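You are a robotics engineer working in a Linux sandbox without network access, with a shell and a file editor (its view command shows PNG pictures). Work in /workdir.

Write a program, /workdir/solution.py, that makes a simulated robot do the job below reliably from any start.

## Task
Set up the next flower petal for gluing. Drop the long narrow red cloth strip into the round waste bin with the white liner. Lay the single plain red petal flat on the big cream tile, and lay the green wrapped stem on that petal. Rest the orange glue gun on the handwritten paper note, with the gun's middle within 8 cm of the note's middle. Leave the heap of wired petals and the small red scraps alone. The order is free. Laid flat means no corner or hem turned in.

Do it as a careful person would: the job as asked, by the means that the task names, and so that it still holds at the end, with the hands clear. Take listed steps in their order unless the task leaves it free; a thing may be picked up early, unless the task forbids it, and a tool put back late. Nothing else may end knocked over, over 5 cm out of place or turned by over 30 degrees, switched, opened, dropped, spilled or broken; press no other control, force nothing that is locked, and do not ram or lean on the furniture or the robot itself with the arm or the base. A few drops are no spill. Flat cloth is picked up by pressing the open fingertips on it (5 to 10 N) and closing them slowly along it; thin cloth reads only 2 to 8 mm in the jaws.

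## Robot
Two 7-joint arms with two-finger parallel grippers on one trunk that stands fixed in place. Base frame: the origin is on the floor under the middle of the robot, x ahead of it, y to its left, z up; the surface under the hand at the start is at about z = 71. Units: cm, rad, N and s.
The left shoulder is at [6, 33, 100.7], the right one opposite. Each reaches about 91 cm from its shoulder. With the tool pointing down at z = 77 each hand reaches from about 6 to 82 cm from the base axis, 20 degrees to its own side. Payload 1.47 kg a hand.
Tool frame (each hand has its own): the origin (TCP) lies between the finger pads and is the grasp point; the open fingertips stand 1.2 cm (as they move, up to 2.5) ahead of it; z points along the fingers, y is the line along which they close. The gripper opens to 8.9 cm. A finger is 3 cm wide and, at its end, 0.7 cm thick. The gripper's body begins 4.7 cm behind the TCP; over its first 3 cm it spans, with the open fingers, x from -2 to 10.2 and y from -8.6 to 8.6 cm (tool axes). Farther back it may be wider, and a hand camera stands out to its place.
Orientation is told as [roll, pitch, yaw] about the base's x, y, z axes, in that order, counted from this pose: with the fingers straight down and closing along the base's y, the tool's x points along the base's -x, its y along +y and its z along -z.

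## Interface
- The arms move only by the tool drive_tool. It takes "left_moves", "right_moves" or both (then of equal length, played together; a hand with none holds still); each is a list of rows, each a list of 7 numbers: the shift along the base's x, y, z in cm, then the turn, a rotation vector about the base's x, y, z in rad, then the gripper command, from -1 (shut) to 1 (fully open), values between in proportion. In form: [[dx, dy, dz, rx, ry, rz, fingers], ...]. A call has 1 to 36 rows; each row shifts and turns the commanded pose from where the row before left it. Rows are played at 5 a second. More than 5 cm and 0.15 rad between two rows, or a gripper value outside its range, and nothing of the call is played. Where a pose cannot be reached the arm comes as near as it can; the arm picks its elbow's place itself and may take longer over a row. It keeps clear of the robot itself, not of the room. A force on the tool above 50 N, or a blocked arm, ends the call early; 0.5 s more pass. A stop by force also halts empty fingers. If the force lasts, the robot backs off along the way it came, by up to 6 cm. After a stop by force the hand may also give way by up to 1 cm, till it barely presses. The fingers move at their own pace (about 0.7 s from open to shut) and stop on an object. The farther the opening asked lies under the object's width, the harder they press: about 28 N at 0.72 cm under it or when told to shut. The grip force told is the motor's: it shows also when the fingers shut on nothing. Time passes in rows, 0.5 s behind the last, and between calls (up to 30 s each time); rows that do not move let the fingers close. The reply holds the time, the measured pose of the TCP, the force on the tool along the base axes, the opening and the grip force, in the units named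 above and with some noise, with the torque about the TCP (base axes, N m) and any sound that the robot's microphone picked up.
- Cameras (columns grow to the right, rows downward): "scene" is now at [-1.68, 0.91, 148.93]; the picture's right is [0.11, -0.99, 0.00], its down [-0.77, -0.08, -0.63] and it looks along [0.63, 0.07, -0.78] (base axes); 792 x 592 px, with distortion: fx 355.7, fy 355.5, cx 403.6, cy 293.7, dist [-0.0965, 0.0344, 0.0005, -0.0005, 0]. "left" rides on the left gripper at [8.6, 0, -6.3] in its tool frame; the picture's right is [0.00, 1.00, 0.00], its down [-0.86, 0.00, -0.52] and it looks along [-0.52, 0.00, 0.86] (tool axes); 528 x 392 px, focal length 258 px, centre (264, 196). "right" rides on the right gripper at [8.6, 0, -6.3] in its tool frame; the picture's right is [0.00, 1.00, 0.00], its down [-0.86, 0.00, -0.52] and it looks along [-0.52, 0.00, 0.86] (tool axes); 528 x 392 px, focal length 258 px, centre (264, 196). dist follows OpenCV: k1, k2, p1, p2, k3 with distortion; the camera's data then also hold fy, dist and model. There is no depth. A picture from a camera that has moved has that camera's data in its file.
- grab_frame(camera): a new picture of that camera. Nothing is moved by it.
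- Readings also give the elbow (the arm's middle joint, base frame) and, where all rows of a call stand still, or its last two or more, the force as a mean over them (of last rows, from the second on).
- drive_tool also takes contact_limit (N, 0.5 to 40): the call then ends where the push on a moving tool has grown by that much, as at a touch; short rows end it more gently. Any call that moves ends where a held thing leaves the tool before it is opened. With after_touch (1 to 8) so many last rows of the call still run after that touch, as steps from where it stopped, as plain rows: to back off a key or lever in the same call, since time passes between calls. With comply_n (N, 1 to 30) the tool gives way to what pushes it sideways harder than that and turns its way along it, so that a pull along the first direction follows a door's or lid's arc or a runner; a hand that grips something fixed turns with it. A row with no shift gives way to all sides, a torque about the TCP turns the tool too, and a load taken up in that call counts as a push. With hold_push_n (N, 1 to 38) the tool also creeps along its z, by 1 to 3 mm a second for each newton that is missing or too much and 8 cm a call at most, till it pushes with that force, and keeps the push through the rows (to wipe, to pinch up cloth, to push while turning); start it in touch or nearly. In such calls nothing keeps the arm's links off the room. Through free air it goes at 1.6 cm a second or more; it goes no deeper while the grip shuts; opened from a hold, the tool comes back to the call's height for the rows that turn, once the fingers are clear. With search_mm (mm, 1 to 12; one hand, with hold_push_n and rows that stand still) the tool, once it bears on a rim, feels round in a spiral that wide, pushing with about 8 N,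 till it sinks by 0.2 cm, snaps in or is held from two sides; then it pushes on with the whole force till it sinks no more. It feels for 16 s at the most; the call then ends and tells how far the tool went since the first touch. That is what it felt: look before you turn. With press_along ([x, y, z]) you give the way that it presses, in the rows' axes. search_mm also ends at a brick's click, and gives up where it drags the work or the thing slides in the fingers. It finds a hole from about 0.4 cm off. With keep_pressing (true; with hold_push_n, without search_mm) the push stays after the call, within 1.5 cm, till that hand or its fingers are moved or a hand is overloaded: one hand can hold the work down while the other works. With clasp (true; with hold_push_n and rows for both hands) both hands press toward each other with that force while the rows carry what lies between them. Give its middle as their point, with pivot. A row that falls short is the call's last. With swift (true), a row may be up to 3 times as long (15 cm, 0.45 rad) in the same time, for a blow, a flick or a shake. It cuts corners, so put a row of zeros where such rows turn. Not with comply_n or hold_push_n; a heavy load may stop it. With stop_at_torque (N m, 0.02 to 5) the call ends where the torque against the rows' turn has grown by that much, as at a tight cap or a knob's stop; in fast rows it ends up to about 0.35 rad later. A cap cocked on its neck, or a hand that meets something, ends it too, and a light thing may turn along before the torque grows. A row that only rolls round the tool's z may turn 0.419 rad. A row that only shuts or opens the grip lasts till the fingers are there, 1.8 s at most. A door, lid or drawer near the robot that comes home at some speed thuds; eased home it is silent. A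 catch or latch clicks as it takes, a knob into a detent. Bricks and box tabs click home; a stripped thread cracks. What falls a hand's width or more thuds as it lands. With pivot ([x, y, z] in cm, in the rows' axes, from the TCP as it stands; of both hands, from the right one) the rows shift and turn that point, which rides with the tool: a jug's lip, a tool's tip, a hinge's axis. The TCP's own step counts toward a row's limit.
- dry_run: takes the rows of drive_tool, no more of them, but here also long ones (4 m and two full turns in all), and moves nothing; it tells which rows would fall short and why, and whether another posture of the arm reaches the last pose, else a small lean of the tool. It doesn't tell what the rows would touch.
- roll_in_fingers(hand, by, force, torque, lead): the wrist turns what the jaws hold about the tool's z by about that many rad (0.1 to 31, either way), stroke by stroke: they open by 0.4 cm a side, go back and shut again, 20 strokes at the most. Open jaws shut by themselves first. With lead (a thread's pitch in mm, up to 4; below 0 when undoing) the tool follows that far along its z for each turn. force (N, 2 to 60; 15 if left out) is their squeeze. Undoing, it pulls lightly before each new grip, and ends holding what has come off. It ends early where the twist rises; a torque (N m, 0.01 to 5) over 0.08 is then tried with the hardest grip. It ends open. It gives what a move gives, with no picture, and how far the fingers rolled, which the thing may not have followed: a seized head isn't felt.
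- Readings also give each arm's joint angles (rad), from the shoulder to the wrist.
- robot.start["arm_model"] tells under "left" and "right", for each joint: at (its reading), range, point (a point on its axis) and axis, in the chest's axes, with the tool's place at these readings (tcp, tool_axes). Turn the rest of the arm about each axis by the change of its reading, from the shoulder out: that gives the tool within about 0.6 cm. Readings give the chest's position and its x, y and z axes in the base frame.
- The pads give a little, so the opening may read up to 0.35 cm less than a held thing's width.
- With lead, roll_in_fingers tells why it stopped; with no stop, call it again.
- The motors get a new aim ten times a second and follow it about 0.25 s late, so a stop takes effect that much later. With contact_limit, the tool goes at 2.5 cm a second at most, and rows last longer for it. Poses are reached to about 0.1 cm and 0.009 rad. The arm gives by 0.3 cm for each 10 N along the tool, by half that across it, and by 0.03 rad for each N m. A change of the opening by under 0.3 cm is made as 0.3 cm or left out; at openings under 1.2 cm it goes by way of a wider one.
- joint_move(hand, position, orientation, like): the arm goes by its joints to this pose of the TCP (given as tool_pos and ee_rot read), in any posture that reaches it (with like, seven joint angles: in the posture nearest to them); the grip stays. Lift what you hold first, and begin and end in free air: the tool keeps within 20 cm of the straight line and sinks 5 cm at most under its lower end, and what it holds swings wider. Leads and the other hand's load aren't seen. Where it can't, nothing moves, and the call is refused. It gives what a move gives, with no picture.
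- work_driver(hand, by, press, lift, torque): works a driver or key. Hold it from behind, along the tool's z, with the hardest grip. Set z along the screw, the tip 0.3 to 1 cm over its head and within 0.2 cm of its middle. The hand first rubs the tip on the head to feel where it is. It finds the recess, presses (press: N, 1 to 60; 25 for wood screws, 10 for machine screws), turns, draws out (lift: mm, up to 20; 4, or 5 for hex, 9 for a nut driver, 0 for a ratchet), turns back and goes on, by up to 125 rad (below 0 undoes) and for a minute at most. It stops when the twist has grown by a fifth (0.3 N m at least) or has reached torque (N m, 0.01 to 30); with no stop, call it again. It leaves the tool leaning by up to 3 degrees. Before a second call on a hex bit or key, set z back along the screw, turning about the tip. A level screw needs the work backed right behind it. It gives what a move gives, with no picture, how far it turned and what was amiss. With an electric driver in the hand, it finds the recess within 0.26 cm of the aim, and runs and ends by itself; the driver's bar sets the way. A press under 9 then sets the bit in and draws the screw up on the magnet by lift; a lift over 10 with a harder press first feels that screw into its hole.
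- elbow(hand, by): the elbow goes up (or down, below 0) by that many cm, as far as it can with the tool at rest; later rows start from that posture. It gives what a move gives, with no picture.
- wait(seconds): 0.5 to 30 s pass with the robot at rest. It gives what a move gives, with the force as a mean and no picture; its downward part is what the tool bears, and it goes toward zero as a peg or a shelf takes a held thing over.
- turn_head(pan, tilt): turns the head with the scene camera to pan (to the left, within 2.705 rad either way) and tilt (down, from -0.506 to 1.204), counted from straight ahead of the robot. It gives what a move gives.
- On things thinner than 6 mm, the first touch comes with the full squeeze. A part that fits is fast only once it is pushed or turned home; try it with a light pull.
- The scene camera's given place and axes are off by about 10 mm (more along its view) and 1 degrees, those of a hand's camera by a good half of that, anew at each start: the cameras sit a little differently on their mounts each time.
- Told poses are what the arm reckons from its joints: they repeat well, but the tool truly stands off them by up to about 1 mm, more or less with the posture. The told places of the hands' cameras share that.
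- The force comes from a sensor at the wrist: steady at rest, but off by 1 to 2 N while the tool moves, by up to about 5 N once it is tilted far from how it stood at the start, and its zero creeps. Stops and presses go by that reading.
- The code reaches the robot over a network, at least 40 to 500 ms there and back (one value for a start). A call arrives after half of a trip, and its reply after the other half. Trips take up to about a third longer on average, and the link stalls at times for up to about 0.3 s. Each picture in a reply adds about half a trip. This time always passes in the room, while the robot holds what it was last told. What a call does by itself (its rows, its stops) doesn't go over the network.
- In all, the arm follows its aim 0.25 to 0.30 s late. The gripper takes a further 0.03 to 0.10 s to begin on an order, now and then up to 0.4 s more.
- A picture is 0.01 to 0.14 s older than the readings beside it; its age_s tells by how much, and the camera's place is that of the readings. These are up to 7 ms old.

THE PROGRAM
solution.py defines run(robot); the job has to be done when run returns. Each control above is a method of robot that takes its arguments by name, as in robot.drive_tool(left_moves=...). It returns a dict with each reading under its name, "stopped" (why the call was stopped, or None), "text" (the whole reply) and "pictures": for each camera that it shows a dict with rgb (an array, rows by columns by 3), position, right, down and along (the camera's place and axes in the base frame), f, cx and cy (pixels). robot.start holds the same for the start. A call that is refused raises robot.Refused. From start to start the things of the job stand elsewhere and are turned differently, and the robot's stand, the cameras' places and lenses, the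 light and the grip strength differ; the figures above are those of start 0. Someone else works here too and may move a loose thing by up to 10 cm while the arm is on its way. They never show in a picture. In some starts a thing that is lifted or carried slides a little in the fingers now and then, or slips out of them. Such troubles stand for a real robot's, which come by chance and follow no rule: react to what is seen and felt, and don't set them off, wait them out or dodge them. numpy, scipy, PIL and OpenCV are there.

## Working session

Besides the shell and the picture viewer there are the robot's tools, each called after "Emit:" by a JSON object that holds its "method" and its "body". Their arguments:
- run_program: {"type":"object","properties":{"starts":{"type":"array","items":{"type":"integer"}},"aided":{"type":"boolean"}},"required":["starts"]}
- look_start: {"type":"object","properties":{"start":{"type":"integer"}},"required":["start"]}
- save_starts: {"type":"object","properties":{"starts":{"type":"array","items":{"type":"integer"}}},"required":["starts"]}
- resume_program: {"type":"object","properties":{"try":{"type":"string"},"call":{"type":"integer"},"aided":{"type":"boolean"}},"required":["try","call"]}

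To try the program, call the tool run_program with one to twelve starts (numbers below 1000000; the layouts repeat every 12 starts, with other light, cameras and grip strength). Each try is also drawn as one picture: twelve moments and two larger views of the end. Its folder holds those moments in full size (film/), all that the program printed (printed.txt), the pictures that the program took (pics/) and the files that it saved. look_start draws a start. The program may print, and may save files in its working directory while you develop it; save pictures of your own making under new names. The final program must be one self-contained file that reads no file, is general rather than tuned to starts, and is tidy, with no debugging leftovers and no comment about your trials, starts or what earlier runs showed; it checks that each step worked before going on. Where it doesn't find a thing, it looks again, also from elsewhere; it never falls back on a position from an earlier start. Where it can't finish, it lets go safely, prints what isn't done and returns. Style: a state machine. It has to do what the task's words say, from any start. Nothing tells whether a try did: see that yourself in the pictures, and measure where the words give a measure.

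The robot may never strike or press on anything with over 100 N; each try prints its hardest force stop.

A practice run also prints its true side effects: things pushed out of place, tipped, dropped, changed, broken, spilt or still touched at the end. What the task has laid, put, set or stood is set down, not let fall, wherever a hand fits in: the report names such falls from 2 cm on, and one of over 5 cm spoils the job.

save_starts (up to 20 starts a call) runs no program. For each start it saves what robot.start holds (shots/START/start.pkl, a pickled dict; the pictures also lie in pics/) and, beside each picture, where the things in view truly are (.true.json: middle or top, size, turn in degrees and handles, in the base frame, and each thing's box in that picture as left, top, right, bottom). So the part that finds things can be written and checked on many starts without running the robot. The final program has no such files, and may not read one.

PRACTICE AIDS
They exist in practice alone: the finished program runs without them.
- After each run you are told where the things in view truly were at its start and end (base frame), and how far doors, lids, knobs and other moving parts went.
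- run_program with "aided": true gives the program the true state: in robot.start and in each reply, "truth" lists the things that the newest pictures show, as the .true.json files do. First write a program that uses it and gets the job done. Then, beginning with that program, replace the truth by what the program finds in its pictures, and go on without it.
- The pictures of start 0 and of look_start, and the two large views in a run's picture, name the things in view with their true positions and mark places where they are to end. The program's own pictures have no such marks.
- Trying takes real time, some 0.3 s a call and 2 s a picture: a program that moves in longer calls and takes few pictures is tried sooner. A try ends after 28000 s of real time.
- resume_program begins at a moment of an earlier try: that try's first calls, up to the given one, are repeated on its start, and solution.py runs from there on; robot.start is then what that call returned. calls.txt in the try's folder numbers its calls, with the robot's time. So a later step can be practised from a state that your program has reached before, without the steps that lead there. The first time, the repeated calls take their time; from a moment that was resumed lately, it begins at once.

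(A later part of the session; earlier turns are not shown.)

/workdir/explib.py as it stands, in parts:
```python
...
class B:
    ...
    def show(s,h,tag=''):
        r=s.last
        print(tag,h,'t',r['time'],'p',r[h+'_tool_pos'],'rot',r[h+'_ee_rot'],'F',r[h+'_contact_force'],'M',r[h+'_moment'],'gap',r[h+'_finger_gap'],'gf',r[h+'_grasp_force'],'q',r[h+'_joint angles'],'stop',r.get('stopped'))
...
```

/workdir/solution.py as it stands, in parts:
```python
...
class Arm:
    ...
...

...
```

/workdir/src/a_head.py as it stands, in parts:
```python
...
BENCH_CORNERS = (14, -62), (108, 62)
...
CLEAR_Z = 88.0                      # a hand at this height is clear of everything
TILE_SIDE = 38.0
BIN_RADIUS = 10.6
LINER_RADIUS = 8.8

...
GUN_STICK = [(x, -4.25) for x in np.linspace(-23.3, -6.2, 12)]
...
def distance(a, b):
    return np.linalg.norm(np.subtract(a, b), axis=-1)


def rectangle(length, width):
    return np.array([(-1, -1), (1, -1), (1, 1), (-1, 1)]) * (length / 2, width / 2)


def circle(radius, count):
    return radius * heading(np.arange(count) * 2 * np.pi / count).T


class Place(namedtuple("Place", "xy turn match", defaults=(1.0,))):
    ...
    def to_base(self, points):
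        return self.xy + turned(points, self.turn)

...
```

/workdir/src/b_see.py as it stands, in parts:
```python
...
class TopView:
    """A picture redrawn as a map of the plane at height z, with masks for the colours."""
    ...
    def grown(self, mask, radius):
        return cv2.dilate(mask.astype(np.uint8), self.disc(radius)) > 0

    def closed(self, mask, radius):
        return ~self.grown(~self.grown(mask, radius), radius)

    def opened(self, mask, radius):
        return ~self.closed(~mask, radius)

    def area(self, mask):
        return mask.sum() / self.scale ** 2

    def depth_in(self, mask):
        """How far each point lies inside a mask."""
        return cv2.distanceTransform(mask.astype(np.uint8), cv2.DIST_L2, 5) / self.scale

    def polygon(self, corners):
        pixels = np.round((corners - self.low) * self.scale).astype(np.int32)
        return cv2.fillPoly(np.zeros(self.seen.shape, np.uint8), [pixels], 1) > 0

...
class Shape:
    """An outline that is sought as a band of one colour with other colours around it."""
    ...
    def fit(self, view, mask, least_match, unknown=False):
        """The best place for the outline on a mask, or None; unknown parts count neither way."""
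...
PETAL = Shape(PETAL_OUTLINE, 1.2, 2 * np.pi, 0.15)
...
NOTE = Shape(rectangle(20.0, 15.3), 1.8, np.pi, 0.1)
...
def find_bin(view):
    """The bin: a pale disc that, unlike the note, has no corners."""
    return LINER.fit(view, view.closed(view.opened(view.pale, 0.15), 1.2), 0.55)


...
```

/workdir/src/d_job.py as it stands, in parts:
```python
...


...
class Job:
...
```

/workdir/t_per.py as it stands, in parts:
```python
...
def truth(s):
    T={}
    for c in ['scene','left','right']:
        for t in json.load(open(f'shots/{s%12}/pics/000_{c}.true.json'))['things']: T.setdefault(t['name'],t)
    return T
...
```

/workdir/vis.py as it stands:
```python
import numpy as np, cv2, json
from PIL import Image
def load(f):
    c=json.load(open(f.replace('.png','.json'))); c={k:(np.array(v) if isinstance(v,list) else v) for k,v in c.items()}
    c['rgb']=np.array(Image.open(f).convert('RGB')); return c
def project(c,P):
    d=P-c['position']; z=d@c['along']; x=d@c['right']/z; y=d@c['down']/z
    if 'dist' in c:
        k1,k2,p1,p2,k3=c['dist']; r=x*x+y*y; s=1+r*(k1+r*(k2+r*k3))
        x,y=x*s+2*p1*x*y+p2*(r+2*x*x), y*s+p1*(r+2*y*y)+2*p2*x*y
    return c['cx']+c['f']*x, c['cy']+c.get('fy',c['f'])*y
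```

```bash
    paper = view.opened(view.closed(view.pale, 0.4), 0.7)
    return NOTE.fit(view, paper, 0.55, unknown=view.grown(view.orange, 0.8))


def find_petal(view):
    """The plain petal, flat or not: a broad red patch that is too small for the heap."""
    stem = view.grown(view.green, 0.5)
    red = view.red | (stem & view.closed(view.red, 2.5))
    places = [PETAL.fit(view, patch.mask, 0.2, unknown=stem) for patch in patches(view, red)
              if 70 < patch.area < 290 and patch.width > 5]
    return max(filter(None, places), key=lambda place: place.match, default=None)


def find_whole_strip(view):
    """The patch of a strip that lies stretched out, as no cluster of scraps does."""
    slim = [p for p in patches(view, view.red) if 13 < p.length < 22 and p.width < 2.6]
    return min(slim, key=lambda patch: patch.area / patch.length ** 2, default=None)


def narrow_patches(view, mask):
    """Patches that could be the strip, also when it is bent or folded."""
    return [p for p in patches(view, mask) if p.area < 36 and p.length > 5.5 and p.width < 4]


def grip_on_strip(patch, shoulder):
    """A place on the strip a little way in from its nearer end, turned along the strip."""
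    ranges = distance(patch.points, shoulder)
    end = patch.points[ranges.argmin()]
    off_mark = np.abs(distance(patch.points, end) - min(3.8, patch.length / 2))
    seed = patch.points[(off_mark + 0.01 * ranges).argmin()]
    around = patch.points[distance(patch.points, seed) < 2.5]
    middle = around.mean(axis=0)
    return Place(middle, bearing(np.linalg.svd(around - middle, full_matrices=False)[2][0]))


def changed_share(before, after, colour, middle):
    """The share of a coloured thing near a point that is not where it was."""
    common = before.seen & after.seen & (distance(before.grid, middle) < 11)
    if colour != "green":
        common &= ~after.grown(after.green, 0.8)
    old, new = getattr(before, colour), getattr(after, colour)
    changed = (old & ~after.grown(new, 0.9)) | (new & ~before.grown(old, 0.9))
    return before.area(changed & common) / max(before.area(old & common), 4.0)


def petal_fault(view, petal):
    """What is amiss with the way the petal lies on the tile, or None."""
    outline = view.polygon(petal.to_base(PETAL.outline))
    free = view.seen & ~view.grown(view.green, 1.0)
    if view.area(free & ~view.red & (view.depth_in(outline) > 0.8)) > 1.5:
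        return "the petal does not lie flat"
    outside = view.depth_in(~(outline | view.red))
    margin = free & (outside > 0.4) & (outside < 1.0)
    if view.area(margin & ~view.pale & ~view.cord()) > 0.08 * view.area(margin):
        return "the petal is not wholly on the tile"
    return None


EOF
cat > src/c_arm.py <<'EOF'
# ---------------------------------------------------------------- moving

def fingertip_lead(opening):
    """How far the fingertips stand ahead of the TCP."""
    return np.sqrt(5.5 ** 2 - (opening / 2 - 0.894) ** 2) - 3.0


def attitude(yaw, lean):
    """The hand's turn from pointing down; it leans about the line along which it closes."""
    return Rotation.from_euler("xyz", [0, lean, yaw])


def grip_command(opening):
    return float(np.clip(2 * opening / FULL_OPENING - 1, -1, 1))


class Arm:
    """One arm with its gripper and camera."""

    def __init__(self, robot, side):
        self.robot, self.side = robot, side
        self.sign = 1 if side == "left" else -1
        self.shoulder = SHOULDER * (1, self.sign)
        self.reply = robot.start
        self.yaw = self.reading("ee_rot")[2]    # counted on through whole turns
        self.opening = FULL_OPENING
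        self.camera_shift = np.zeros(2)         # where the camera truly sits, in the hand's axes
        self.taken_at = None                    # position, yaw and lean at which its load was taken
        self.parked = False

    def reading(self, name):
        return np.array(self.reply[f"{self.side}_{name}"], float)

    @property
    def position(self):
        return self.reading("tool_pos")

    @property
    def lean(self):
        return self.reading("ee_rot")[1]

    @property
    def gap(self):
        return float(self.reading("finger_gap"))

    def range_to(self, xy):
        return distance(xy, self.shoulder)

    def middle_yaw(self, xy):
        """The middle of the wrist's range there, with the camera on the far side."""
        return bearing(xy - self.shoulder) + self.sign * np.pi

    def yaw_across(self, xy, direction):
        """The handiest yaw at which the fingers close across a direction."""
        return self.middle_yaw(xy) + wrapped(direction - self.middle_yaw(xy), np.pi)

    def stance(self, place, reach=UPRIGHT_REACH):
        """Yaw and lean for closing across a place's turn, as nearly as the arm reaches it."""
        yaw, middle = self.yaw_across(place.xy, place.turn), self.middle_yaw(place.xy)
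        beyond = self.range_to(place.xy) - reach
        if beyond <= 0:
            return yaw, 0.0
        return middle + np.clip(yaw - middle, -0.2, 0.2), min((beyond + 2) / 22, 0.8)

    def play(self, rows, **options):
        """Play rows; tells why they were stopped, if they were."""
        self.parked = False
        for first in range(0, len(rows), 20):
            moves = [[float(value) for value in row] for row in rows[first:first + 20]]
            self.reply = self.robot.drive_tool(**{f"{self.side}_moves": moves}, **options)
            self.yaw += wrapped(self.reading("ee_rot")[2] - self.yaw)
            if self.reply["stopped"]:
                return self.reply["stopped"]
        return None

    def rows_to(self, goal, yaw, lean, pace):
        shift = np.asarray(goal) - self.position
        swing = np.hypot(yaw - self.yaw, lean - self.lean)
        count = int(np.ceil(max(np.linalg.norm(shift) / pace, swing / min(0.13, pace / 22), 1)))
        poses = [Rotation.from_euler("xyz", self.reading("ee_rot"))]
        poses += [attitude(*angles) for angles
                  in np.linspace((self.yaw, self.lean), (yaw, lean), count + 1)[1:]]
        return [[*shift / count, *(after * before.inv()).as_rotvec(), grip_command(self.opening)]
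                for before, after in zip(poses, poses[1:])]

    def move(self, goal, yaw=None, lean=None, pace=4.0, **options):
        """Go straight to a pose, pace cm to a row; anything short of it is a setback."""
        yaw = self.yaw if yaw is None else yaw
        lean = self.lean if lean is None else lean
        stopped = self.play(self.rows_to(goal, yaw, lean, pace), **options)
        if stopped or distance(self.position, goal) > 1.2 or abs(self.yaw - yaw) > 0.1:
            raise Setback(f"the {self.side} hand did not arrive ({stopped or 'out of reach'})")

    def rise_to(self, z, pace=2.0):
        if self.position[2] < z - 0.5:
            self.move([*self.position[:2], z], pace=pace)

    def feel_down_to(self, z, pace=0.15):
        """Sink until something is touched; tells whether it was."""
        rows = self.rows_to([*self.position[:2], z], self.yaw, self.lean, 4.0)
        row = np.sum(rows, axis=0)
        count = int(np.ceil(abs(row[2]) / pace)) + 1
        return bool(self.play([[*row[:6] / count, rows[0][6]]] * count, contact_limit=3))

    def work_fingers(self, openings, push=None):
        """Take the fingers through some openings, if need be pressing down meanwhile."""
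        options = {"hold_push_n": push, "press_along": [0, 0, -1]} if push else {}
        self.opening = openings[-1]
        self.play([[0] * 6 + [grip_command(opening)] for opening in openings], **options)

    def park(self):
        """Wait high up at the side, out of the head camera's way."""
        if self.parked:
            return
        goal, yaw = [42.0, 37.0 * self.sign, 102.0], self.sign * np.pi / 2
        try:
            self.reply = self.robot.joint_move(hand=self.side, position=goal,
                                               orientation=[0, 0, yaw], like=PARKED_JOINTS)
            self.yaw = yaw
        except self.robot.Refused:
            self.move(goal, yaw, 0.0)
        self.parked = True

    def point_at(self, xy, z, yaw, lean=0.0, back=17.5):
        """Stand back from a point along the fingers, so that the camera has it well in view."""
        self.move([*xy, z] + attitude(yaw, lean).apply([0, 0, back]), yaw, lean)

    def picture(self):
        """A picture of the hand camera, with its place corrected and the fingers marked."""
        picture = dict(self.robot.grab_frame(camera=self.side)["pictures"][self.side])
        hand = Rotation.from_euler("xyz", self.reading("ee_rot"))
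        picture["visible"] = np.ones(picture["rgb"].shape[:2], np.float32)
        for side in (1, -1):
            box = itertools.product((-2.2, 2.2), (side * (self.gap / 2 - 0.6), side * 9.0),
                                    (4.0, -fingertip_lead(self.gap) - 0.5))
            pixels = np.column_stack(project(picture, self.position + hand.apply(list(box))))
            cv2.fillConvexPoly(picture["visible"], cv2.convexHull(pixels.astype(np.int32)), 0)
        picture["position"] = picture["position"] + hand.apply([*self.camera_shift, 0])
        return picture

    def look(self, xy, z, radius=22):
        return TopView(self.picture(), xy - radius, xy + radius, z, 8)

    def note_grasp(self):
        self.taken_at = self.position, self.yaw, self.lean

    def check_load(self, name, least=0.06, most=FULL_OPENING):
        if not least < self.gap < most:
            raise Setback(f"the {name} is not in the fingers")

    def pinch(self, xy, z, yaw, lean):
        """Press the open fingertips on cloth and close them slowly along it."""
        edge = FINGER_WIDTH / 2 if lean else 0.0
        goal = [*xy, z] - attitude(yaw, lean).apply([edge, 0, -fingertip_lead(self.opening)])
        self.move(goal + (0, 0, 1.2), yaw, lean, pace=1.0, contact_limit=8)
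        if not self.feel_down_to(goal[2] - 2.5):
            raise Setback("the fingers felt no surface under the cloth")
        self.work_fingers([self.opening] * 6, push=7)
        self.work_fingers([*np.arange(self.opening - 0.4, 1.1, -0.4), 0, 0, 0], push=7)
        self.note_grasp()

    def grasp(self, xy, z, width):
        """Come down round something rigid, with the fingertips at height z, and take it."""
        goal = z + fingertip_lead(width)
        self.move([*xy, goal + 3.0], lean=0.0, pace=1.0, contact_limit=6)
        if self.feel_down_to(goal, pace=0.3) and self.position[2] > goal + 0.6:
            raise Setback("the fingers came down on something")
        self.work_fingers([width + 0.9, width + 0.4, 0, 0])
        self.note_grasp()

    def set_down(self, lowest):
        """Lower the load until it bears, and only then let go."""
        self.feel_down_to(lowest)
        if self.gap < 1.2:      # opening under a light push smooths the pinched fold out
            self.work_fingers([0] * 5, push=4)
            self.work_fingers(np.arange(1.3, 4.5, 0.4), push=4)
        else:
            self.work_fingers([self.gap + step for step in (0.4, 0.8, 1.4, 2.0, 2.0)])
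        self.taken_at = None
        self.rise_to(self.position[2] + 3.0, pace=1.0)

    def put_back(self):
        """Return any load to where it was taken, and lift the open hand clear."""
        if self.taken_at is not None and self.gap > 0.06:
            (x, y, z), yaw, lean = self.taken_at
            self.move([x, y, max(self.position[2], z)], yaw, lean, pace=1.5, contact_limit=15)
            self.set_down(z - 1.0)
        self.taken_at = None
        self.rise_to(CLEAR_Z)
        if self.opening < 3.0:
            self.work_fingers([4.0])


EOF
cat > src/d_job.py <<'EOF'
# ---------------------------------------------------------------- planning

FINDERS = {"bin": find_bin, "note": find_note, "gun": find_gun,
           "tile": find_tile, "petal": find_petal, "stem": find_stem}
NEEDS = {"strip": ("strip", "bin"), "gun": ("gun", "note"),
         "petal": ("petal", "tile"), "stem": ("stem", "petal", "tile")}


def tile_margin(tile, points):
    """How far points lie inside the tile's edge."""
    return TILE_SIDE / 2 - np.abs(tile.to_own(points)).max(axis=-1)


def plan_gun(gun, note, room):
    """A place on the note that leaves the cord untwisted and the glue stick free.

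    The stiff cord comes from behind the bench and turns the gun back if it is set down in
    another way than by a swing about the plug. room tells the clearance at points.
    """
    plug = np.array([BENCH_CORNERS[1][0], 0.0])
    parts = np.vstack([GUN_OUTLINE, GUN_STICK])
    options = []
    for offset in np.vstack([(0, 0), circle(2.0, 8), circle(3.5, 16), circle(5.0, 16)]):
        xy = note.xy + offset
        slack_turn = gun.turn + wrapped(bearing(xy - plug) - bearing(gun.xy - plug))
        for twist in np.radians(np.arange(-60, 61, 5)):
            place = Place(xy, slack_turn + twist)
            nearest_x = min(Place(xy, slack_turn + share * twist).to_base(parts)[:, 0].min()
                            for share in (0.0, 0.5, 1.0))
            cost = (8 * abs(twist) + 0.12 * offset @ offset + 0.3 * distance(xy, gun.xy)
                    + 3 * max(0, PLATFORM_X + 3 - nearest_x)
                    + 2 * max(0, 2 - room(place.to_base(parts)).min()))
            options.append((cost, place))
    return min(options, key=lambda option: option[0])[1]


def plan_petal(arm, tile, room):
    """The place in reach that leaves the petal the most room on the tile."""
    axis = np.arange(-10, 10.1, 0.5)
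    spots = tile.to_base(list(itertools.product(axis, axis)))
    clearance = np.minimum(tile_margin(tile, spots), room(spots))
    beyond = np.maximum(arm.range_to(spots) - (UPRIGHT_REACH - 0.5), 0)
    xy = spots[(np.minimum(clearance, 14) - 5 * beyond - 0.02 * arm.range_to(spots)).argmax()]
    outward = bearing(xy - arm.shoulder)
    for swing in (0.0, 0.8, 1.2, 1.6):
        place = Place(xy, outward + swing)
        if arm.range_to(place.to_base(PETAL_GRIP)) <= UPRIGHT_REACH:
            break
    return place


# ---------------------------------------------------------------- the job

class Job:
    """The state machine. Each state is a method that returns the next one."""

    def __init__(self, robot):
        self.robot = robot
        self.left, self.right = Arm(robot, "left"), Arm(robot, "right")
        self.done = set()
        self.attempts = Counter()
        self.setbacks = 0
        self.overview = None        # the head camera's last map of the bench
        self.places = {}            # where that survey found the things
        self.clutter = None         # red cloth that is not the strip, on that map
        self.strip_dropped = False
        self.goal = None            # where the thing in hand is to go
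        self.goal_view = None       # how that place looked beforehand

    def run(self):
        state = self.survey
        while state is not None:
            try:
                state = state()
            except (Setback, self.robot.Refused) as trouble:
                print(f"Setback in {state.__name__}: {trouble}")
                self.setbacks += 1
                state = self.recover if self.setbacks <= MOST_SETBACKS else self.finish

    # ------------------------------------------------------------ looking

    def head_view(self, pan):
        self.robot.turn_head(pan=pan, tilt=0.95)
        picture = self.robot.grab_frame(camera="scene")["pictures"]["scene"]
        return TopView(picture, *BENCH_CORNERS, TABLE_Z + 1.0, 4)

    def other_views(self):
        """The bench as it looks from elsewhere."""
        yield self.head_view(0.4)
        yield self.head_view(-0.4)
        for arm in (self.left, self.right):
            xy = np.array([52.0, 15.0 * arm.sign])
            arm.point_at(xy, TABLE_Z, arm.middle_yaw(xy), 0.2, back=36.0)
            picture = arm.picture()
            arm.park()
            yield self.overview.renewed(picture)

    def find_strip(self, view):
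        """Where to take the strip: it is known by its shape, or as red that is out of place."""
        patch = find_whole_strip(view)
        if view is self.overview and self.clutter is not None:
            strays = narrow_patches(view, view.red & ~self.clutter)
            patch = max(strays, key=lambda stray: stray.area, default=patch)
        elif view is self.overview and patch is not None:
            self.clutter = view.grown(view.red & ~patch.mask, 1.0)
        return patch and grip_on_strip(patch, self.right.shoulder)

    def locate(self, view, names):
        for name in names:
            place = self.find_strip(view) if name == "strip" else FINDERS[name](view)
            if place is not None:
                self.places[name] = place

    def surface_z(self, xy):
        tile = self.places.get("tile")
        return TILE_Z if tile and tile_margin(tile, xy) > -4 else TABLE_Z

    def sight(self, arm, name, near, z, yaw, lean=0.0, back=17.5):
        """Find a thing with a hand camera; returns its place and the view."""
        arm.point_at(near, z, yaw, lean, back)
        view = arm.look(near, z, radius=back + 6)
        place = FINDERS[name](view)
        if place is None or distance(place.xy, near) > 12:
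            raise Setback(f"the {name} is not where it was")
        return place, view

    def aim(self, arm, name, near, z):
        """Find a thing from straight above, and look again if it lies off to one side."""
        for _ in range(2):
            yaw, lean = arm.stance(Place(near, bearing(near - arm.shoulder)), UPRIGHT_REACH - 3)
            place, view = self.sight(arm, name, near, z, yaw, lean)
            if distance(place.xy, near) < 3.5:
                break
            near = place.xy
        return place, view

    def aim_twice(self, arm, name, near, z):
        """Find a thing from opposite sides, which also tells where the camera truly sits."""
        yaw = arm.middle_yaw(near) - arm.sign * np.pi / 2
        first, _ = self.sight(arm, name, near, z, yaw)
        second, view = self.sight(arm, name, first.xy, z, yaw + arm.sign * np.pi)
        error = turned((second.xy - first.xy) / 2, -arm.yaw)
        if distance(arm.camera_shift, error) > 1.6:
            raise Setback(f"the {name} moved between two looks")
        arm.camera_shift = arm.camera_shift - error
        shifted = view.picture["position"] + (*(first.xy - second.xy) / 2, 0)
        view = view.renewed({**view.picture, "position": shifted})
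        return second._replace(xy=(first.xy + second.xy) / 2), view

    def confirm(self, arm, name, colour, xy, before):
        """From close by, make sure that a thing still lies as it did in an earlier view."""
        if changed_share(before, before.renewed(arm.picture()), colour, xy) > 0.12:
            raise Setback(f"the {name} has moved")

    def room_around(self, blocked, name, place):
        """The clearance at points, from the overview brought into line with a closer look."""
        clearance = self.overview.depth_in(~blocked)
        shift = self.places[name].xy - place.xy
        return lambda points: self.overview.sample(clearance, points + shift)

    # ------------------------------------------------------------ choosing

    def survey(self):
        self.left.park()
        self.right.park()
        self.overview = self.head_view(0.0)
        self.places = {}
        self.locate(self.overview, FINDERS)
        if "strip" not in self.done:
            self.locate(self.overview, ["strip"])
            if self.strip_dropped and "strip" not in self.places:
                self.done.add("strip")
        wanted = {name for step in STEPS if step not in self.done for name in NEEDS[step]}
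        views = self.other_views()
        while wanted - set(self.places) and (view := next(views, None)):
            self.locate(view, wanted - set(self.places))
        self.reopen_disturbed()
        return self.choose

    def reopen_disturbed(self):
        """Take steps up again whose result no longer holds."""
        gun, note, tile, petal, stem = map(self.places.get,
                                           ("gun", "note", "tile", "petal", "stem"))
        if gun and note and distance(gun.xy, note.xy) > 7.5:
            self.done.discard("gun")
        if petal and tile and tile_margin(tile, petal.to_base(PETAL.outline)).min() < -1.5:
            self.done -= {"petal", "stem"}
        if stem and petal and distance(stem.xy, petal.xy) > 6.0:
            self.done.discard("stem")

    def choose(self):
        first_states = {"strip": self.take_strip, "gun": self.take_gun,
                        "petal": self.take_petal, "stem": self.take_stem}
        for step, state in first_states.items():
            if step in self.done or self.attempts[step] >= ATTEMPTS_PER_STEP:
                continue
            if step == "stem" and "petal" not in self.done:
                continue
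            if all(name in self.places for name in NEEDS[step]):
                self.attempts[step] += 1
                return state
        return self.finish

    def recover(self):
        self.left.put_back()
        self.right.put_back()
        return self.survey

    def finish(self):
        for arm in (self.left, self.right):
            try:
                arm.put_back()
            except (Setback, self.robot.Refused) as trouble:
                print(f"The {arm.side} hand could not get clear: {trouble}")
        for step, words in STEPS.items():
            print(f"{'Done' if step in self.done else 'NOT DONE'}: {words}")

    # ------------------------------------------------------------ the strip

    def take_strip(self):
        self.strip_dropped = False
        grip = self.places["strip"]
        if self.right.range_to(grip.xy) > LEANING_REACH + 2:
            return self.fetch_strip_nearer
        self.goal, _ = self.aim_twice(self.right, "bin", self.places["bin"].xy, TILE_Z)
        if not self.pinch_strip(self.right):
            return self.fetch_strip_nearer
        return self.drop_strip

    def pinch_strip(self, arm):
        """Pinch the strip and lift it; tells whether it was in this arm's reach."""
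        near = self.places["strip"]
        z = self.surface_z(near.xy)
        arm.opening = 3.5
        arm.point_at(near.xy, z, *arm.stance(near))
        view = arm.look(near.xy, z)
        grips = [grip_on_strip(patch, arm.shoulder) for patch in narrow_patches(view, view.red)]
        grip = min(grips, key=lambda place: distance(place.xy, near.xy), default=None)
        if grip is None or distance(grip.xy, near.xy) > 7:
            raise Setback("the strip is not where it was")
        if arm.range_to(grip.xy) > LEANING_REACH:
            return False
        yaw, lean = arm.stance(grip)
        arm.point_at(grip.xy, z, yaw, lean, back=7.0)
        self.confirm(arm, "strip", "red", grip.xy, view)
        arm.pinch(grip.xy, z, yaw, lean)
        arm.check_load("strip")
        arm.move(arm.position + (*4 * np.sin(lean) * heading(yaw), 13), pace=1.5)
        arm.check_load("strip")
        return True

    def fetch_strip_nearer(self):
        """The left hand lays the strip on the tile's corner that the right hand reaches best."""
        arm = self.left
        self.right.park()
        if "tile" not in self.places or not self.pinch_strip(arm):
            raise Setback("neither hand reaches the strip")
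        spot = Place(self.places["tile"].xy - (12.0, 10.0), 0.0)
        arm.move([*spot.xy + (6.0, 0.0), CLEAR_Z], lean=0.4, pace=2.0)
        arm.move([*spot.xy, TILE_Z + 4.5], *arm.stance(spot), pace=1.0)
        arm.set_down(TILE_Z + 1.0)
        arm.rise_to(CLEAR_Z)
        return self.survey

    def drop_strip(self):
        arm, middle = self.right, self.goal.xy
        if arm.position[1] > middle[1] + 25:    # go round the scraps, not over them
            arm.move([middle[0] - 12, middle[1] + 22, CLEAR_Z], lean=0.0, pace=2.0)
        yaw = arm.middle_yaw(middle)
        over = middle + 1.5 * heading(yaw)      # the long end hangs out under the camera
        arm.move([*over, CLEAR_Z], yaw, 0.0, pace=2.0)
        arm.check_load("strip")
        arm.move([*over, TILE_Z + 4.0], pace=1.5)
        arm.check_load("strip")
        arm.work_fingers([5.0] * 6)
        arm.taken_at = None
        self.strip_dropped = True
        arm.rise_to(CLEAR_Z)
        return self.survey

    # ------------------------------------------------------------ the glue gun

    def take_gun(self):
        arm, middle_z = self.right, TABLE_Z + GUN_THICKNESS / 2
        arm.opening = HANDLE_WIDTH + 2.6
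        note, _ = self.aim(arm, "note", self.places["note"].xy, TABLE_Z)
        gun, view = self.aim_twice(arm, "gun", self.places["gun"].xy, middle_z)
        overview = self.overview
        behind = overview.grid[..., 0] > self.places["note"].xy[0]
        blocked = overview.green | (behind & overview.coloured & ~overview.grown(overview.orange, 2))
        if "bin" in self.places:
            blocked |= distance(overview.grid, self.places["bin"].xy) < BIN_RADIUS
        goal = plan_gun(gun, note, self.room_around(overview.opened(blocked, 0.5), "note", note))
        grip, swing = gun.to_base(GUN_GRIP), wrapped(goal.turn - gun.turn)
        halfway = (grip + goal.to_base(GUN_GRIP)) / 2
        yaw = arm.yaw_across(halfway, gun.turn + np.pi / 2 + swing / 2) - swing / 2
        self.goal = Place(goal.to_base(GUN_GRIP), yaw + swing)
        arm.point_at(grip, middle_z, yaw, back=15.0)
        arm.point_at(grip, middle_z, yaw, back=6.5)
        self.confirm(arm, "gun", "orange", grip, view)
        arm.grasp(grip, TABLE_Z + 0.65, HANDLE_WIDTH)
        arm.check_load("gun", HANDLE_WIDTH - 0.6, HANDLE_WIDTH + 0.6)
        return self.rest_gun

    def rest_gun(self):
        """Carry the gun low, so that its cord does not sweep the bench."""
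        arm = self.right
        z = arm.position[2]
        arm.rise_to(z + 3.3, pace=0.8)
        arm.check_load("gun")
        arm.move([*self.goal.xy, z + 3.3], self.goal.turn, 0.0, pace=1.5, contact_limit=12)
        arm.check_load("gun")
        arm.set_down(z - 0.6)
        arm.rise_to(CLEAR_Z)
        return self.check_gun

    def check_gun(self):
        arm = self.right
        self.robot.wait(seconds=2.0)            # the cord may still pull it round
        note, view = self.aim(arm, "note", self.places["note"].xy, TABLE_Z)
        gun = find_gun(TopView(view.picture, view.low, view.high, TABLE_Z + GUN_THICKNESS / 2, 8))
        if gun is None or distance(gun.xy, note.xy) > 6.5:
            raise Setback("the gun is not near the note's middle")
        if gun.to_base(GUN_STICK)[:, 0].min() < PLATFORM_X + 0.8:
            raise Setback("the glue stick is too near the robot")
        self.done.add("gun")
        return self.survey

    # ------------------------------------------------------------ the petal

    def take_petal(self):
        arm, near = self.left, self.places["petal"].xy
        z = self.surface_z(near)
        arm.opening = FULL_OPENING
        front = self.places["tile"].xy - (11.0, 0.0)
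        tile, _ = self.sight(arm, "tile", front, TILE_Z, arm.middle_yaw(front), 0.3, back=27.0)
        overview = self.overview
        self.goal = plan_petal(arm, tile, self.room_around(overview.cord(), "tile", tile))
        arm.opening = 3.0
        look = self.aim_twice if arm.range_to(near) < UPRIGHT_REACH - 5 else self.aim
        petal, view = look(arm, "petal", near, z)
        grip = Place(petal.to_base(PETAL_GRIP), petal.turn)
        if arm.range_to(grip.xy) > UPRIGHT_REACH + 1:
            grip = petal
        yaw, lean = arm.stance(grip, UPRIGHT_REACH + 1)
        arm.point_at(grip.xy, z, yaw, lean, back=15.0)
        arm.point_at(grip.xy, z, yaw, lean, back=6.5)
        self.confirm(arm, "petal", "red", grip.xy, view)
        arm.pinch(grip.xy, z, yaw, lean)
        arm.check_load("petal")
        spot = self.goal.to_base(petal.to_own(grip.xy))
        yaw += self.goal.turn - petal.turn
        self.goal = Place(spot, arm.middle_yaw(spot) + wrapped(yaw - arm.middle_yaw(spot)))
        return self.lay_petal

    def lay_petal(self):
        """Bring the petal down on a slant, so that it is drawn out as it meets the tile."""
        arm, spot, yaw = self.left, self.goal.xy, self.goal.turn
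        high = TILE_Z + 11.0
        arm.move([*arm.position[:2], high], pace=1.5)
        arm.check_load("petal")
        arm.move([*spot + 4.0 * heading(arm.middle_yaw(spot)), high], yaw, 0.0, pace=2.5)
        arm.check_load("petal")
        arm.move([*spot, TILE_Z + 3.6], pace=1.0)
        arm.check_load("petal")
        arm.set_down(TILE_Z + 1.5)
        arm.rise_to(CLEAR_Z - 3)
        return self.check_petal

    def inspect_petal(self, near):
        """Look at the petal on the tile; if it does not lie well, its step is open again."""
        self.left.opening = FULL_OPENING
        petal, view = self.aim(self.left, "petal", near, TILE_Z)
        fault = petal_fault(view, petal)
        if fault:
            self.done -= {"petal", "stem"}
            raise Setback(fault)
        return petal, view

    def check_petal(self):
        self.inspect_petal(self.goal.xy + 3.0 * heading(self.goal.turn))
        self.done.add("petal")
        return self.survey

    # ------------------------------------------------------------ the stem

    def take_stem(self):
        arm, near = self.left, self.places["stem"].xy
        petal, self.goal_view = self.inspect_petal(self.places["petal"].xy)
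        z = self.surface_z(near)
        arm.opening = STEM_WIDTH + 2.6
        stem, view = self.aim(arm, "stem", near, z + STEM_WIDTH / 2)
        yaw = arm.yaw_across(stem.xy, stem.turn)
        arm.point_at(stem.xy, z, yaw, back=15.0)
        arm.point_at(stem.xy, z, yaw, back=7.5)
        self.confirm(arm, "stem", "green", stem.xy, view)
        arm.grasp(stem.xy, z + 0.4, STEM_WIDTH)
        arm.check_load("stem", STEM_WIDTH - 0.7, STEM_WIDTH + 0.5)
        beyond = max(arm.range_to(petal.xy) - UPRIGHT_REACH, 0)
        spot = petal.xy + beyond * heading(arm.middle_yaw(petal.xy))
        self.goal = Place(spot, arm.yaw_across(spot, petal.turn))
        return self.lay_stem

    def lay_stem(self):
        arm = self.left
        resting = TILE_Z + 0.4 + fingertip_lead(STEM_WIDTH)
        arm.rise_to(resting + 2.3, pace=0.8)
        arm.check_load("stem")
        arm.move([*self.goal.xy, resting + 2.3], self.goal.turn, 0.0, pace=1.5, contact_limit=12)
        arm.check_load("stem")
        self.confirm(arm, "petal", "red", self.goal.xy, self.goal_view)
        arm.set_down(resting - 0.6)
        arm.rise_to(CLEAR_Z - 3)
        return self.check_stem

    def check_stem(self):
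        petal, view = self.inspect_petal(self.goal.xy)
        stem = find_stem(TopView(view.picture, view.low, view.high, TILE_Z + STEM_WIDTH / 2, 8))
        if stem is None or distance(stem.xy, petal.xy) > 4.5:
            raise Setback("the stem does not lie on the petal")
        self.done.add("stem")
        return self.survey


def run(robot):
    Job(robot).run()
EOF
cat > build.sh <<'EOF'
#!/bin/sh
# build.sh [dev]  -> solution.py (dev adds the tracing wrapper)
cd /workdir
cat src/a_head.py src/b_see.py src/c_arm.py src/d_job.py > per.py
cp per.py solution.py
python3 lint.py solution.py
[ -n "$1" ] && cat src/z_$1.py >> solution.py
exit 0
EOF
chmod +x build.sh; ./build.sh
cat > t_per.py <<'EOF'
import glob,json,time,sys
from per import *
from vis import load
def truth(s):
    T={}
    for c in ['scene','left','right']:
        for t in json.load(open(f'shots/{s%12}/pics/000_{c}.true.json'))['things']: T.setdefault(t['name'],t)
    return T
def err(p,t,per=360):
    if p is None: return '     NONE       '
    e=p.xy-np.array(t.get('centre',t.get('top')))[:2]
    a=(np.degrees(p.turn)-t.get('yaw',0)+per/2)%per-per/2
    return f'{e[0]:4.1f},{e[1]:4.1f},{a:3.0f} {p.match:.2f}'
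if __name__=='__main__':
  fs=[(int(d.split('start')[1]),sorted(glob.glob(d+'/pics/*scene.png'))[1]) for d in sorted(glob.glob('runs/00[457]_start*'))]
  fs+=[(s,f'shots/{s}/pics/000_scene.png') for s in (4,5,10,11,12,13,16,17,18)]
  print('gun | stem | tile | bin | note | petal | strip')
  for s,f in fs:
    t0=time.time(); T=truth(s); v=TopView(load(f),*BENCH_CORNERS,72,4); st=find_whole_strip(v)
    print(f'{s:2d}','|'.join([err(find_gun(v),T['hot glue gun']),err(find_stem(v),T['wrapped flower stem'],180),err(find_tile(v),T['work tile'],90),err(find_bin(v),T['waste bin'],1),err(find_note(v),T['handwritten note'],180),err(find_petal(v),T['plain petal'])]),st and (round(st.area),round(st.length),round(float(st.width),1)),round(time.time()-t0,1))
EOF
python3 t_per.py
```

```text
unused local contour in __init__
unused globals []
unused methods []
long lines [830]
gun | stem | tile | bin | note | petal | strip
 1 -1.6,-0.0,  2 0.76|-2.2, 0.4,  0 0.64|-2.0,-0.1,  0 0.73|-2.7, 0.4,  0 0.74|-2.5, 0.2,-83 0.87|-3.0, 0.6, -0 0.77 (20, 16, 1.5) 4.1
 2 -0.6, 1.7,  0 0.80|-0.6, 1.7,  1 0.84| 0.3, 1.0, -1 0.65|     NONE       |-1.6, 2.2,-86 0.79|51.6,21.4,-171 0.45 (23, 17, 1.5) 4.1
 3  0.1,-0.1,  1 0.72|-0.4,-0.4,  0 0.72| 1.8,-0.9, -0 0.61|-0.1,-0.9,  0 0.66|-0.7,-0.5,-85 0.87|-1.0, 0.1,  0 0.77 (23, 17, 1.5) 4.0
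 7  1.0,-1.8, -0 0.75| 0.9,-1.7, -1 0.81| 2.0,-3.2, -1 0.60| 0.9,-2.7, -0 0.64| 0.1,-1.7,-86 0.86| 0.7,-1.6, -0 0.80 (23, 17, 1.5) 4.3
 8  1.2, 1.2,  0 0.74| 2.2, 2.5, -0 0.76| 2.3, 0.5, -1 0.51| 1.4, 0.8,  0 0.64| 0.3, 1.6,-86 0.86| 1.1, 2.5, -3 0.56 (24, 18, 1.5) 4.1
 9 -1.3, 1.2,  2 0.80|-1.1, 0.8,  1 0.78|-2.8, 0.8,  0 0.70|-2.8, 2.3,  0 0.58|-1.3, 2.0,-86 0.69|     NONE        (19, 16, 1.5) 3.5
14  2.1,-2.7, -0 0.71| 2.4,-2.1, -0 0.76| 1.9,-3.5, -1 0.57| 1.7,-3.4,  0 0.58| 0.8,-2.8,-86 0.84| 0.7,-2.4,  0 0.82 (25, 18, 1.5) 4.1
15  1.1, 1.0,  1 0.74| 0.6, 1.0, -1 0.75| 3.3,-0.2, -1 0.60| 0.2, 0.5,  0 0.68|-0.1, 1.1,-86 0.87| 0.5, 1.3, -1 0.77 (23, 17, 1.5) 4.2
19  0.2,-0.1,  0 0.83| 0.1,-0.3, -1 0.89| 0.0,-1.2, -1 0.74|-1.2, 0.4,  0 0.74|-0.9, 0.8,-87 0.80|-0.4,-0.5, -1 0.90 (20, 17, 1.5) 4.3
21  0.7, 1.4,  1 0.69| 0.2, 2.1, -0 0.75| 0.1, 0.6, -0 0.54|-0.2, 1.1,  0 0.70|-0.5, 1.6,-86 0.86|-0.3, 1.6,  0 0.74 (21, 17, 1.5) 5.1
23 -0.5,-1.3,  2 0.81|-1.0,-1.3,  0 0.85|-1.1,-1.6,  0 0.76|-0.7,-1.2,  0 0.70|-0.9,-1.1,-85 0.86|-2.0,-1.9,  0 0.93 (23, 17, 1.5) 2.9
 0 -0.0, 0.3,  0 0.79| 0.3, 0.1, -0 0.62|-0.1,-0.7, -1 0.74|-1.1, 0.6, -0 0.76|-0.8, 1.1,-86 0.82|-0.4,-0.3, -1 0.90 (19, 16, 1.4) 2.9
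 6  0.6,-0.4,  1 0.68|-0.6,-0.1,  1 0.75| 0.1,-0.3,  1 0.55| 1.4,-0.4, -0 0.60| 0.0,-0.2,-85 0.86|-1.0, 0.1, -0 0.79 (24, 18, 1.5) 2.6
 4  1.0, 0.6,  2 0.76| 1.2, 1.9,  0 0.76| 1.3,-0.2, -1 0.53| 0.0, 0.6, -0 0.58|-0.2, 1.1,-86 0.76| 0.3, 1.5, -1 0.63 (23, 18, 1.5) 2.7
 5  1.5, 0.3,  1 0.81| 2.2, 1.1,  0 0.67|     NONE       |     NONE       | 1.0, 1.0,-84 0.68| 1.0, 0.8, -1 0.72 (23, 18, 1.5) 3.0
10  0.5,-0.4,  3 0.81| 0.0,-0.0,  1 0.73| 0.1,-0.6,  1 0.68|-0.3, 0.1,  0 0.60|-0.0,-0.1,-85 0.86|-1.0,-0.6, -0 0.88 (21, 17, 1.5) 2.7
11  0.3,-0.5,  2 0.85|-0.0,-0.5,  0 0.79| 0.5,-0.8, -3 0.59|     NONE       |-0.5, 0.2,-84 0.64|-1.0,-0.9,  0 0.88 (22, 17, 1.5) 3.2
12  2.0, 1.3, -0 0.79| 2.3, 1.4, -1 0.64| 2.3, 0.3, -1 0.54| 0.7, 1.3,  0 0.73| 1.0, 2.1,-86 0.84| 1.7, 1.1, -0 0.81 (22, 17, 1.5) 3.0
13  0.7, 0.8,  2 0.80| 0.0, 0.9,  1 0.73|-0.4, 0.7,  1 0.62|-0.1, 1.4, -0 0.72|-0.1, 1.2,-83 0.84|-0.8, 0.9,  0 0.83 (23, 17, 1.5) 2.8
16  1.3,-0.1,  4 0.74| 1.1, 1.3,  1 0.75| 1.3,-0.1,  0 0.62| 0.8,-0.0,  0 0.69| 0.3, 0.1,-85 0.67|-0.0, 0.9, -0 0.73 (24, 17, 1.5) 3.6
17  1.0, 0.6,  2 0.84| 0.8, 0.9, -1 0.62| 1.0, 0.2, -1 0.53| 0.4, 0.3,  0 0.74| 0.4, 1.2,-87 0.66|-0.0, 0.5, -0 0.82 (22, 17, 1.5) 3.0
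18 -0.6, 0.7,  2 0.81|-0.9, 0.4,  1 0.79|-2.3,-0.2,  0 0.76|-2.3, 0.8,  0 0.63|-1.2, 1.3,-86 0.77|-2.0,-0.4, -0 0.93 (19, 16, 1.4) 2.5
```

```bash
cd /workdir && cat > t2.py <<'EOF'
from t_per import *
T=truth(0); print(T['work tile'],T['waste bin'])
fs=[(int(d.split('start')[1]),sorted(glob.glob(d+'/pics/*scene.png'))[1]) for d in sorted(glob.glob('runs/00[457]_start*'))]
tiles={s:Shape(rectangle(s,s),3.5,0.1,0.1) for s in (38,39,40,41)}
lin={r:Shape(circle(r,24),2.5,.1,.1) for r in (8.8,9.2,9.6)}
for s,f in fs:
    v=TopView(load(f),*BENCH_CORNERS,72,4); T=truth(s)
    m=v.closed(v.opened(v.pale,.15),1.2); b=np.array(T['waste bin']['centre'][:2]); n=np.array(T['handwritten note']['centre'][:2])
    paper=v.opened(v.closed(v.pale,0.4),0.7)
    print(s,[round(float(t.fit(v,v.pale,0,unknown=v.red).match),2) for t in tiles.values()],[round(float(l.fit(v,m&(distance(v.grid,b)<16),-1).match),2) for l in lin.values()],'liner on note',[round(float(l.fit(v,m&(distance(v.grid,n)<17),-1).match),2) for l in lin.values()],'note on bin',round(NOTE.fit(v,paper&(distance(v.grid,b)<16),-1).match,2))
EOF
python3 t2.py
```

```text
{'name': 'work tile', 'top': [73.8, 27.0, 72.7], 'size': [38.0, 38.0], 'yaw': -90.0} {'name': 'waste bin', 'centre': [61.2, -24.2, 61.8], 'size': [21.2, 21.2, 20.8], 'yaw': -90.0, 'tilt': 0, 'foot_top_z': [51.4, 72.2], 'box': [478, 276, 554, 339]}
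1 [0.73, 0.87, 0.93, 0.84] [0.74, 0.82, 0.83] liner on note [0.56, 0.51, 0.5] note on bin 0.45
2 [0.65, 0.69, 0.71, 0.62] [0.54, 0.63, 0.66] liner on note [0.5, 0.51, 0.53] note on bin 0.31
3 [0.61, 0.75, 0.88, 0.94] [0.66, 0.78, 0.84] liner on note [0.51, 0.48, 0.48] note on bin 0.48
7 [0.6, 0.74, 0.86, 0.96] [0.64, 0.77, 0.84] liner on note [0.51, 0.49, 0.5] note on bin 0.49
8 [0.51, 0.54, 0.67, 0.8] [0.64, 0.78, 0.85] liner on note [0.56, 0.55, 0.53] note on bin 0.49
9 [0.7, 0.69, 0.64, 0.57] [0.58, 0.63, 0.59] liner on note [0.5, 0.51, 0.53] note on bin 0.25
14 [0.57, 0.71, 0.84, 0.93] [0.58, 0.72, 0.82] liner on note [0.52, 0.48, 0.47] note on bin 0.54
15 [0.6, 0.74, 0.87, 0.95] [0.68, 0.79, 0.83] liner on note [0.51, 0.5, 0.51] note on bin 0.43
19 [0.74, 0.87, 0.96, 0.83] [0.74, 0.82, 0.82] liner on note [0.5, 0.51, 0.52] note on bin 0.41
21 [0.54, 0.67, 0.81, 0.92] [0.7, 0.8, 0.83] liner on note [0.5, 0.5, 0.51] note on bin 0.48
23 [0.76, 0.89, 0.95, 0.82] [0.7, 0.81, 0.84] liner on note [0.51, 0.49, 0.5] note on bin 0.48
0 [0.74, 0.87, 0.96, 0.84] [0.76, 0.84, 0.84] liner on note [0.5, 0.5, 0.52] note on bin 0.43
6 [0.55, 0.68, 0.81, 0.92] [0.6, 0.74, 0.83] liner on note [0.51, 0.48, 0.48] note on bin 0.51
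```

```bash
cd /workdir && sed -i 's/^TILE_SIDE = 38.0/TILE_SIDE = 40.0/; s/^LINER_RADIUS = 8.8/LINER_RADIUS = 9.5/' src/a_head.py && python3 - <<'EOF'
import re
p='src/b_see.py'; s=open(p).read()
s=s.replace("0.15), 1.2), 0.55)","0.15), 1.2), 0.6)").replace("NOTE.fit(view, paper, 0.55,","NOTE.fit(view, paper, 0.58,")
open(p,'w').write(s)
p='src/d_job.py'; s=open(p).read()
s=s.replace("""        blocked = overview.green | (behind & overview.coloured & ~overview.grown(overview.orange, 2))
""","""        blocked = behind & overview.coloured & ~overview.grown(overview.orange, 2) | overview.green
""")
open(p,'w').write(s)
EOF
cat > src/z_dev.py <<'EOF'


# ---- development tracing (not part of the final program)
_LOG = open("log.txt", "w")
_TRUTH = {}
_NAMES = {"gun": "hot glue gun", "note": "handwritten note", "bin": "waste bin", "tile": "work tile", "petal": "plain petal", "stem": "wrapped flower stem", "strip": "cloth strip"}
_T = [0, 0]
def _log(*a):
    print(f"[{_T[1]:3d} {_T[0]:5.1f}]", *a, file=_LOG, flush=True)
def _r(x, n=1):
    return np.round(np.asarray(x, float), n).tolist()
class _Spy:
    def __init__(s, r):
        s._r = r; s.start = r.start; s.Refused = r.Refused
    def __getattr__(s, n):
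        f = getattr(s._r, n)
        def call(**k):
            r = f(**k); _T[1] += 1; _T[0] = r.get("time", _T[0])
            for t in r.get("truth") or []:
                old = _TRUTH.get(t["name"])
                if old and t["name"] in _NAMES.values() and distance(_c(old), _c(t)) > 1.0:
                    _log("   truth", t["name"], _r(_c(old)), "->", _r(_c(t)), t.get("yaw"), t.get("tilt"), t.get("lies_open"), t.get("top_z"))
                _TRUTH[t["name"]] = t
            if r.get("stopped") and k.get("contact_limit") != 3:
                _log("   STOP", r["stopped"][:150])
            return r
        return call
def _c(t):
    return np.array(t.get("centre", t.get("top")))
def _cmp(name, p):
    t = _TRUTH.get(_NAMES[name])
    if p is None: return f"{name}=None"
    return f"{name}={_r(p.xy)} {np.degrees(p.turn):.0f} m{p.match:.2f}" + (f" err{_r(p.xy - _c(t)[:2])}" if t else "")
def _wrap(owner, name, show):
    f = owner[name] if isinstance(owner, dict) else getattr(owner, name)
    def g(*a, **k):
        r = f(*a, **k); _log(name, show(r, *a)); return r
    g.__name__ = name
    owner.__setitem__(name, g) if isinstance(owner, dict) else setattr(owner, name, g)
_arm = lambda a: f"{a.side} p{_r(a.position)} yaw{a.yaw:.2f} lean{a.lean:.2f} gap{a.gap} gf{a.reading('grasp_force')} F{_r(a.reading('contact_force'))}"
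_wrap(Job, "survey", lambda r, j: str(sorted(j.done)) + " " + " ".join(_cmp(n, p) for n, p in j.places.items()))
_wrap(Job, "sight", lambda r, j, arm, name, *a: _cmp(name, r[0]))
_wrap(Job, "aim_twice", lambda r, j, arm, name, *a: _cmp(name, r[0]) + f" shift{_r(arm.camera_shift, 2)}")
_wrap(globals(), "changed_share", lambda r, *a: f"{r:.3f}")
_wrap(globals(), "plan_gun", lambda r, g, n, room: f"{_r(r.xy)} off{_r(r.xy - n.xy)} swing{np.degrees(r.turn - g.turn):.0f} tip{_r(r.to_base(GUN_STICK[0]))}")
_wrap(globals(), "plan_petal", lambda r, a, t, room: f"{_r(r.xy)} turn{np.degrees(r.turn):.0f} margin{tile_margin(t, r.xy):.1f}")
def _pf(r, view, petal):
    o = view.polygon(petal.to_base(PETAL.outline)); free = view.seen & ~view.grown(view.green, 1.0); d = view.depth_in(o); t = _TRUTH.get("plain petal", {})
    return f"{r} missing{[_r(view.area(free & ~view.red & (d > x))) for x in (.3, .5, .8)]} red{view.area(view.red & view.grown(o, 1)):.0f} true open {t.get('lies_open')} top {t.get('top_z')}"
_wrap(globals(), "petal_fault", _pf)
for _n in ("pinch", "grasp", "feel_down_to", "check_load"):
    _wrap(Arm, _n, lambda r, a, *x: f"{r} " + _arm(a))
def run(robot):
    Job(_Spy(robot)).run()
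EOF
./build.sh dev
```

```text
unused local contour in __init__
unused globals []
unused methods []
long lines []
```

Emit:
{"method": "run_program", "body": {"starts": [0], "aided": true}}

```text
start 0: the program ran to its end; ended at 528 s after 214 calls; force stops 0; side effects: none; picture: runs/008_start0/film.png
truly, at the start (base frame, cm): cloth strip middle [69.1, 18.3, 72.9], its own corners [[77.2, 21.2, 72.9], [60.6, 16.8, 72.8], [61.0, 15.4, 72.7], [77.6, 19.7, 72.8]], 100% lying open; waste bin middle [61.2, -24.2, 61.8], turned -90.0 degrees; plain petal middle [30.9, 35.0, 71.2], its own corners [[24.2, 39.7, 71.0], [21.7, 32.0, 71.0], [35.8, 28.3, 71.0], [38.0, 39.8, 71.0]], 100% lying open; work tile top [73.8, 27.0, 72.7], turned -90.0 degrees; wrapped flower stem middle [35.2, 15.1, 72.0], turned 149.0 degrees; hot glue gun middle [36.1, -5.3, 72.3], turned -66.0 degrees; handwritten note middle [31.0, -25.0, 71.0], its own corners [[22.5, -15.5, 71.0], [24.4, -34.5, 71.0], [39.7, -35.6, 71.0], [37.7, -14.5, 71.0]], 100% lying open; glue gun switch middle [35.5, -0.9, 73.7], turned to 12.0 degrees (shut -12.0, open 12.0); glue gun trigger middle [34.5, -4.6, 72.3], turned to -0.0 degrees (shut 0.0, open 22.0); cloth offcut middle [62.9, -10.9, 72.1], its own corners [[61.1, -11.6, 72.0], [64.6, -11.2, 72.0], [64.7, -10.1, 72.0], [61.2, -10.5, 72.0]], 100% lying open; cloth offcut middle [62.2, -4.2, 72.1], its own corners [[61.1, -5.8, 72.0], [63.4, -4.2, 72.1], [63.3, -2.7, 72.0], [61.0, -4.3, 72.0]], 100% lying open; cloth offcut middle [62.5, -2.1, 72.1], its own corners [[61.0, -2.9, 72.0], [63.8, -2.5, 72.1], [63.9, -1.2, 72.0], [61.1, -1.7, 72.0]], 100% lying open; cloth offcut middle [64.3, -7.4, 72.1], its own corners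 [[63.7, -8.3, 72.0], [65.9, -7.5, 72.1], [65.0, -6.5, 72.1], [62.8, -7.3, 72.0]], 100% lying open; cloth offcut middle [64.3, -5.1, 72.1], its own corners [[63.1, -5.3, 72.1], [65.6, -6.5, 72.2], [65.5, -4.9, 72.2], [63.0, -3.7, 72.0]], 100% lying open; cloth offcut middle [65.8, -5.1, 72.2], its own corners [[64.5, -5.7, 72.2], [66.7, -5.7, 72.2], [67.2, -4.5, 72.2], [65.0, -4.5, 72.2]], 100% lying open; glue stick in the gun middle [26.5, 5.8, 72.3], slid to 0.0 (shut 0.0, open 9.0)
truly, at the end (base frame, cm): cloth strip middle [63.9, -26.0, 56.3], its own corners [[68.1, -25.8, 52.7], [60.9, -20.2, 56.5], [59.6, -20.8, 56.1], [67.0, -26.1, 51.8]], 81% lying open; waste bin middle [61.2, -24.2, 61.8], turned -90.0 degrees; plain petal middle [68.2, 32.2, 73.0], its own corners [[61.4, 36.6, 72.7], [59.2, 28.9, 72.7], [73.5, 25.8, 73.2], [75.2, 37.1, 73.1]], 100% lying open; work tile top [73.8, 27.0, 72.7], turned -90.0 degrees; wrapped flower stem middle [30.5, 9.5, 72.0], turned 138.0 degrees; hot glue gun middle [35.4, -23.0, 72.3], turned -52.0 degrees; handwritten note middle [31.0, -25.0, 71.0], its own corners [[22.4, -15.5, 71.0], [24.5, -34.5, 71.0], [39.8, -35.5, 71.0], [37.7, -14.5, 71.0]], 100% lying open; glue gun trigger middle [33.7, -22.7, 72.4], turned to -0.0 degrees (shut 0.0, open 22.0); glue gun switch middle [33.7, -18.9, 73.7], turned to 12.0 degrees (shut -12.0, open 12.0); stem wire middle [60.3, 48.2, 72.1], turned -4.0 degrees; stem wire middle [60.0, 49.1, 72.1], turned -5.0 degrees; stem wire middle [60.3, 48.8, 72.1], turned -5.0 degrees; stem wire middle [59.0, 50.6, 72.1], turned -7.0 degrees; stem wire middle [58.9, 50.9, 72.1], turned -7.0 degrees; stem wire middle [61.1, 47.9, 72.1], turned -4.0 degrees; stem wire middle [60.0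, 50.0, 72.1], turned -6.0 degrees
truly, parts that move: glue gun switch turns from -12 (shut) to 12 (open) degrees: 12 at the start, 12 to 12 on the way, 12 at the end; glue gun trigger turns from 0 (shut) to 22 (open) degrees: -0 at the start, -0 to -0 on the way, -0 at the end; glue stick in the gun slides from 0 (shut) to 90 (open) mm: 0 at the start, 0 to 0 on the way, 0 at the end
Setback in check_petal: the petal is not wholly on the tile
Setback in check_petal: the petal is not wholly on the tile
Setback in check_petal: the petal is not wholly on the tile
Setback in check_petal: the petal is not wholly on the tile
Setback in check_petal: the petal is not wholly on the tile
Setback in check_petal: the petal is not wholly on the tile
Done: drop the strip into the bin
Done: rest the glue gun on the note
NOT DONE: lay the petal flat on the tile
NOT DONE: lay the stem on the petal
```

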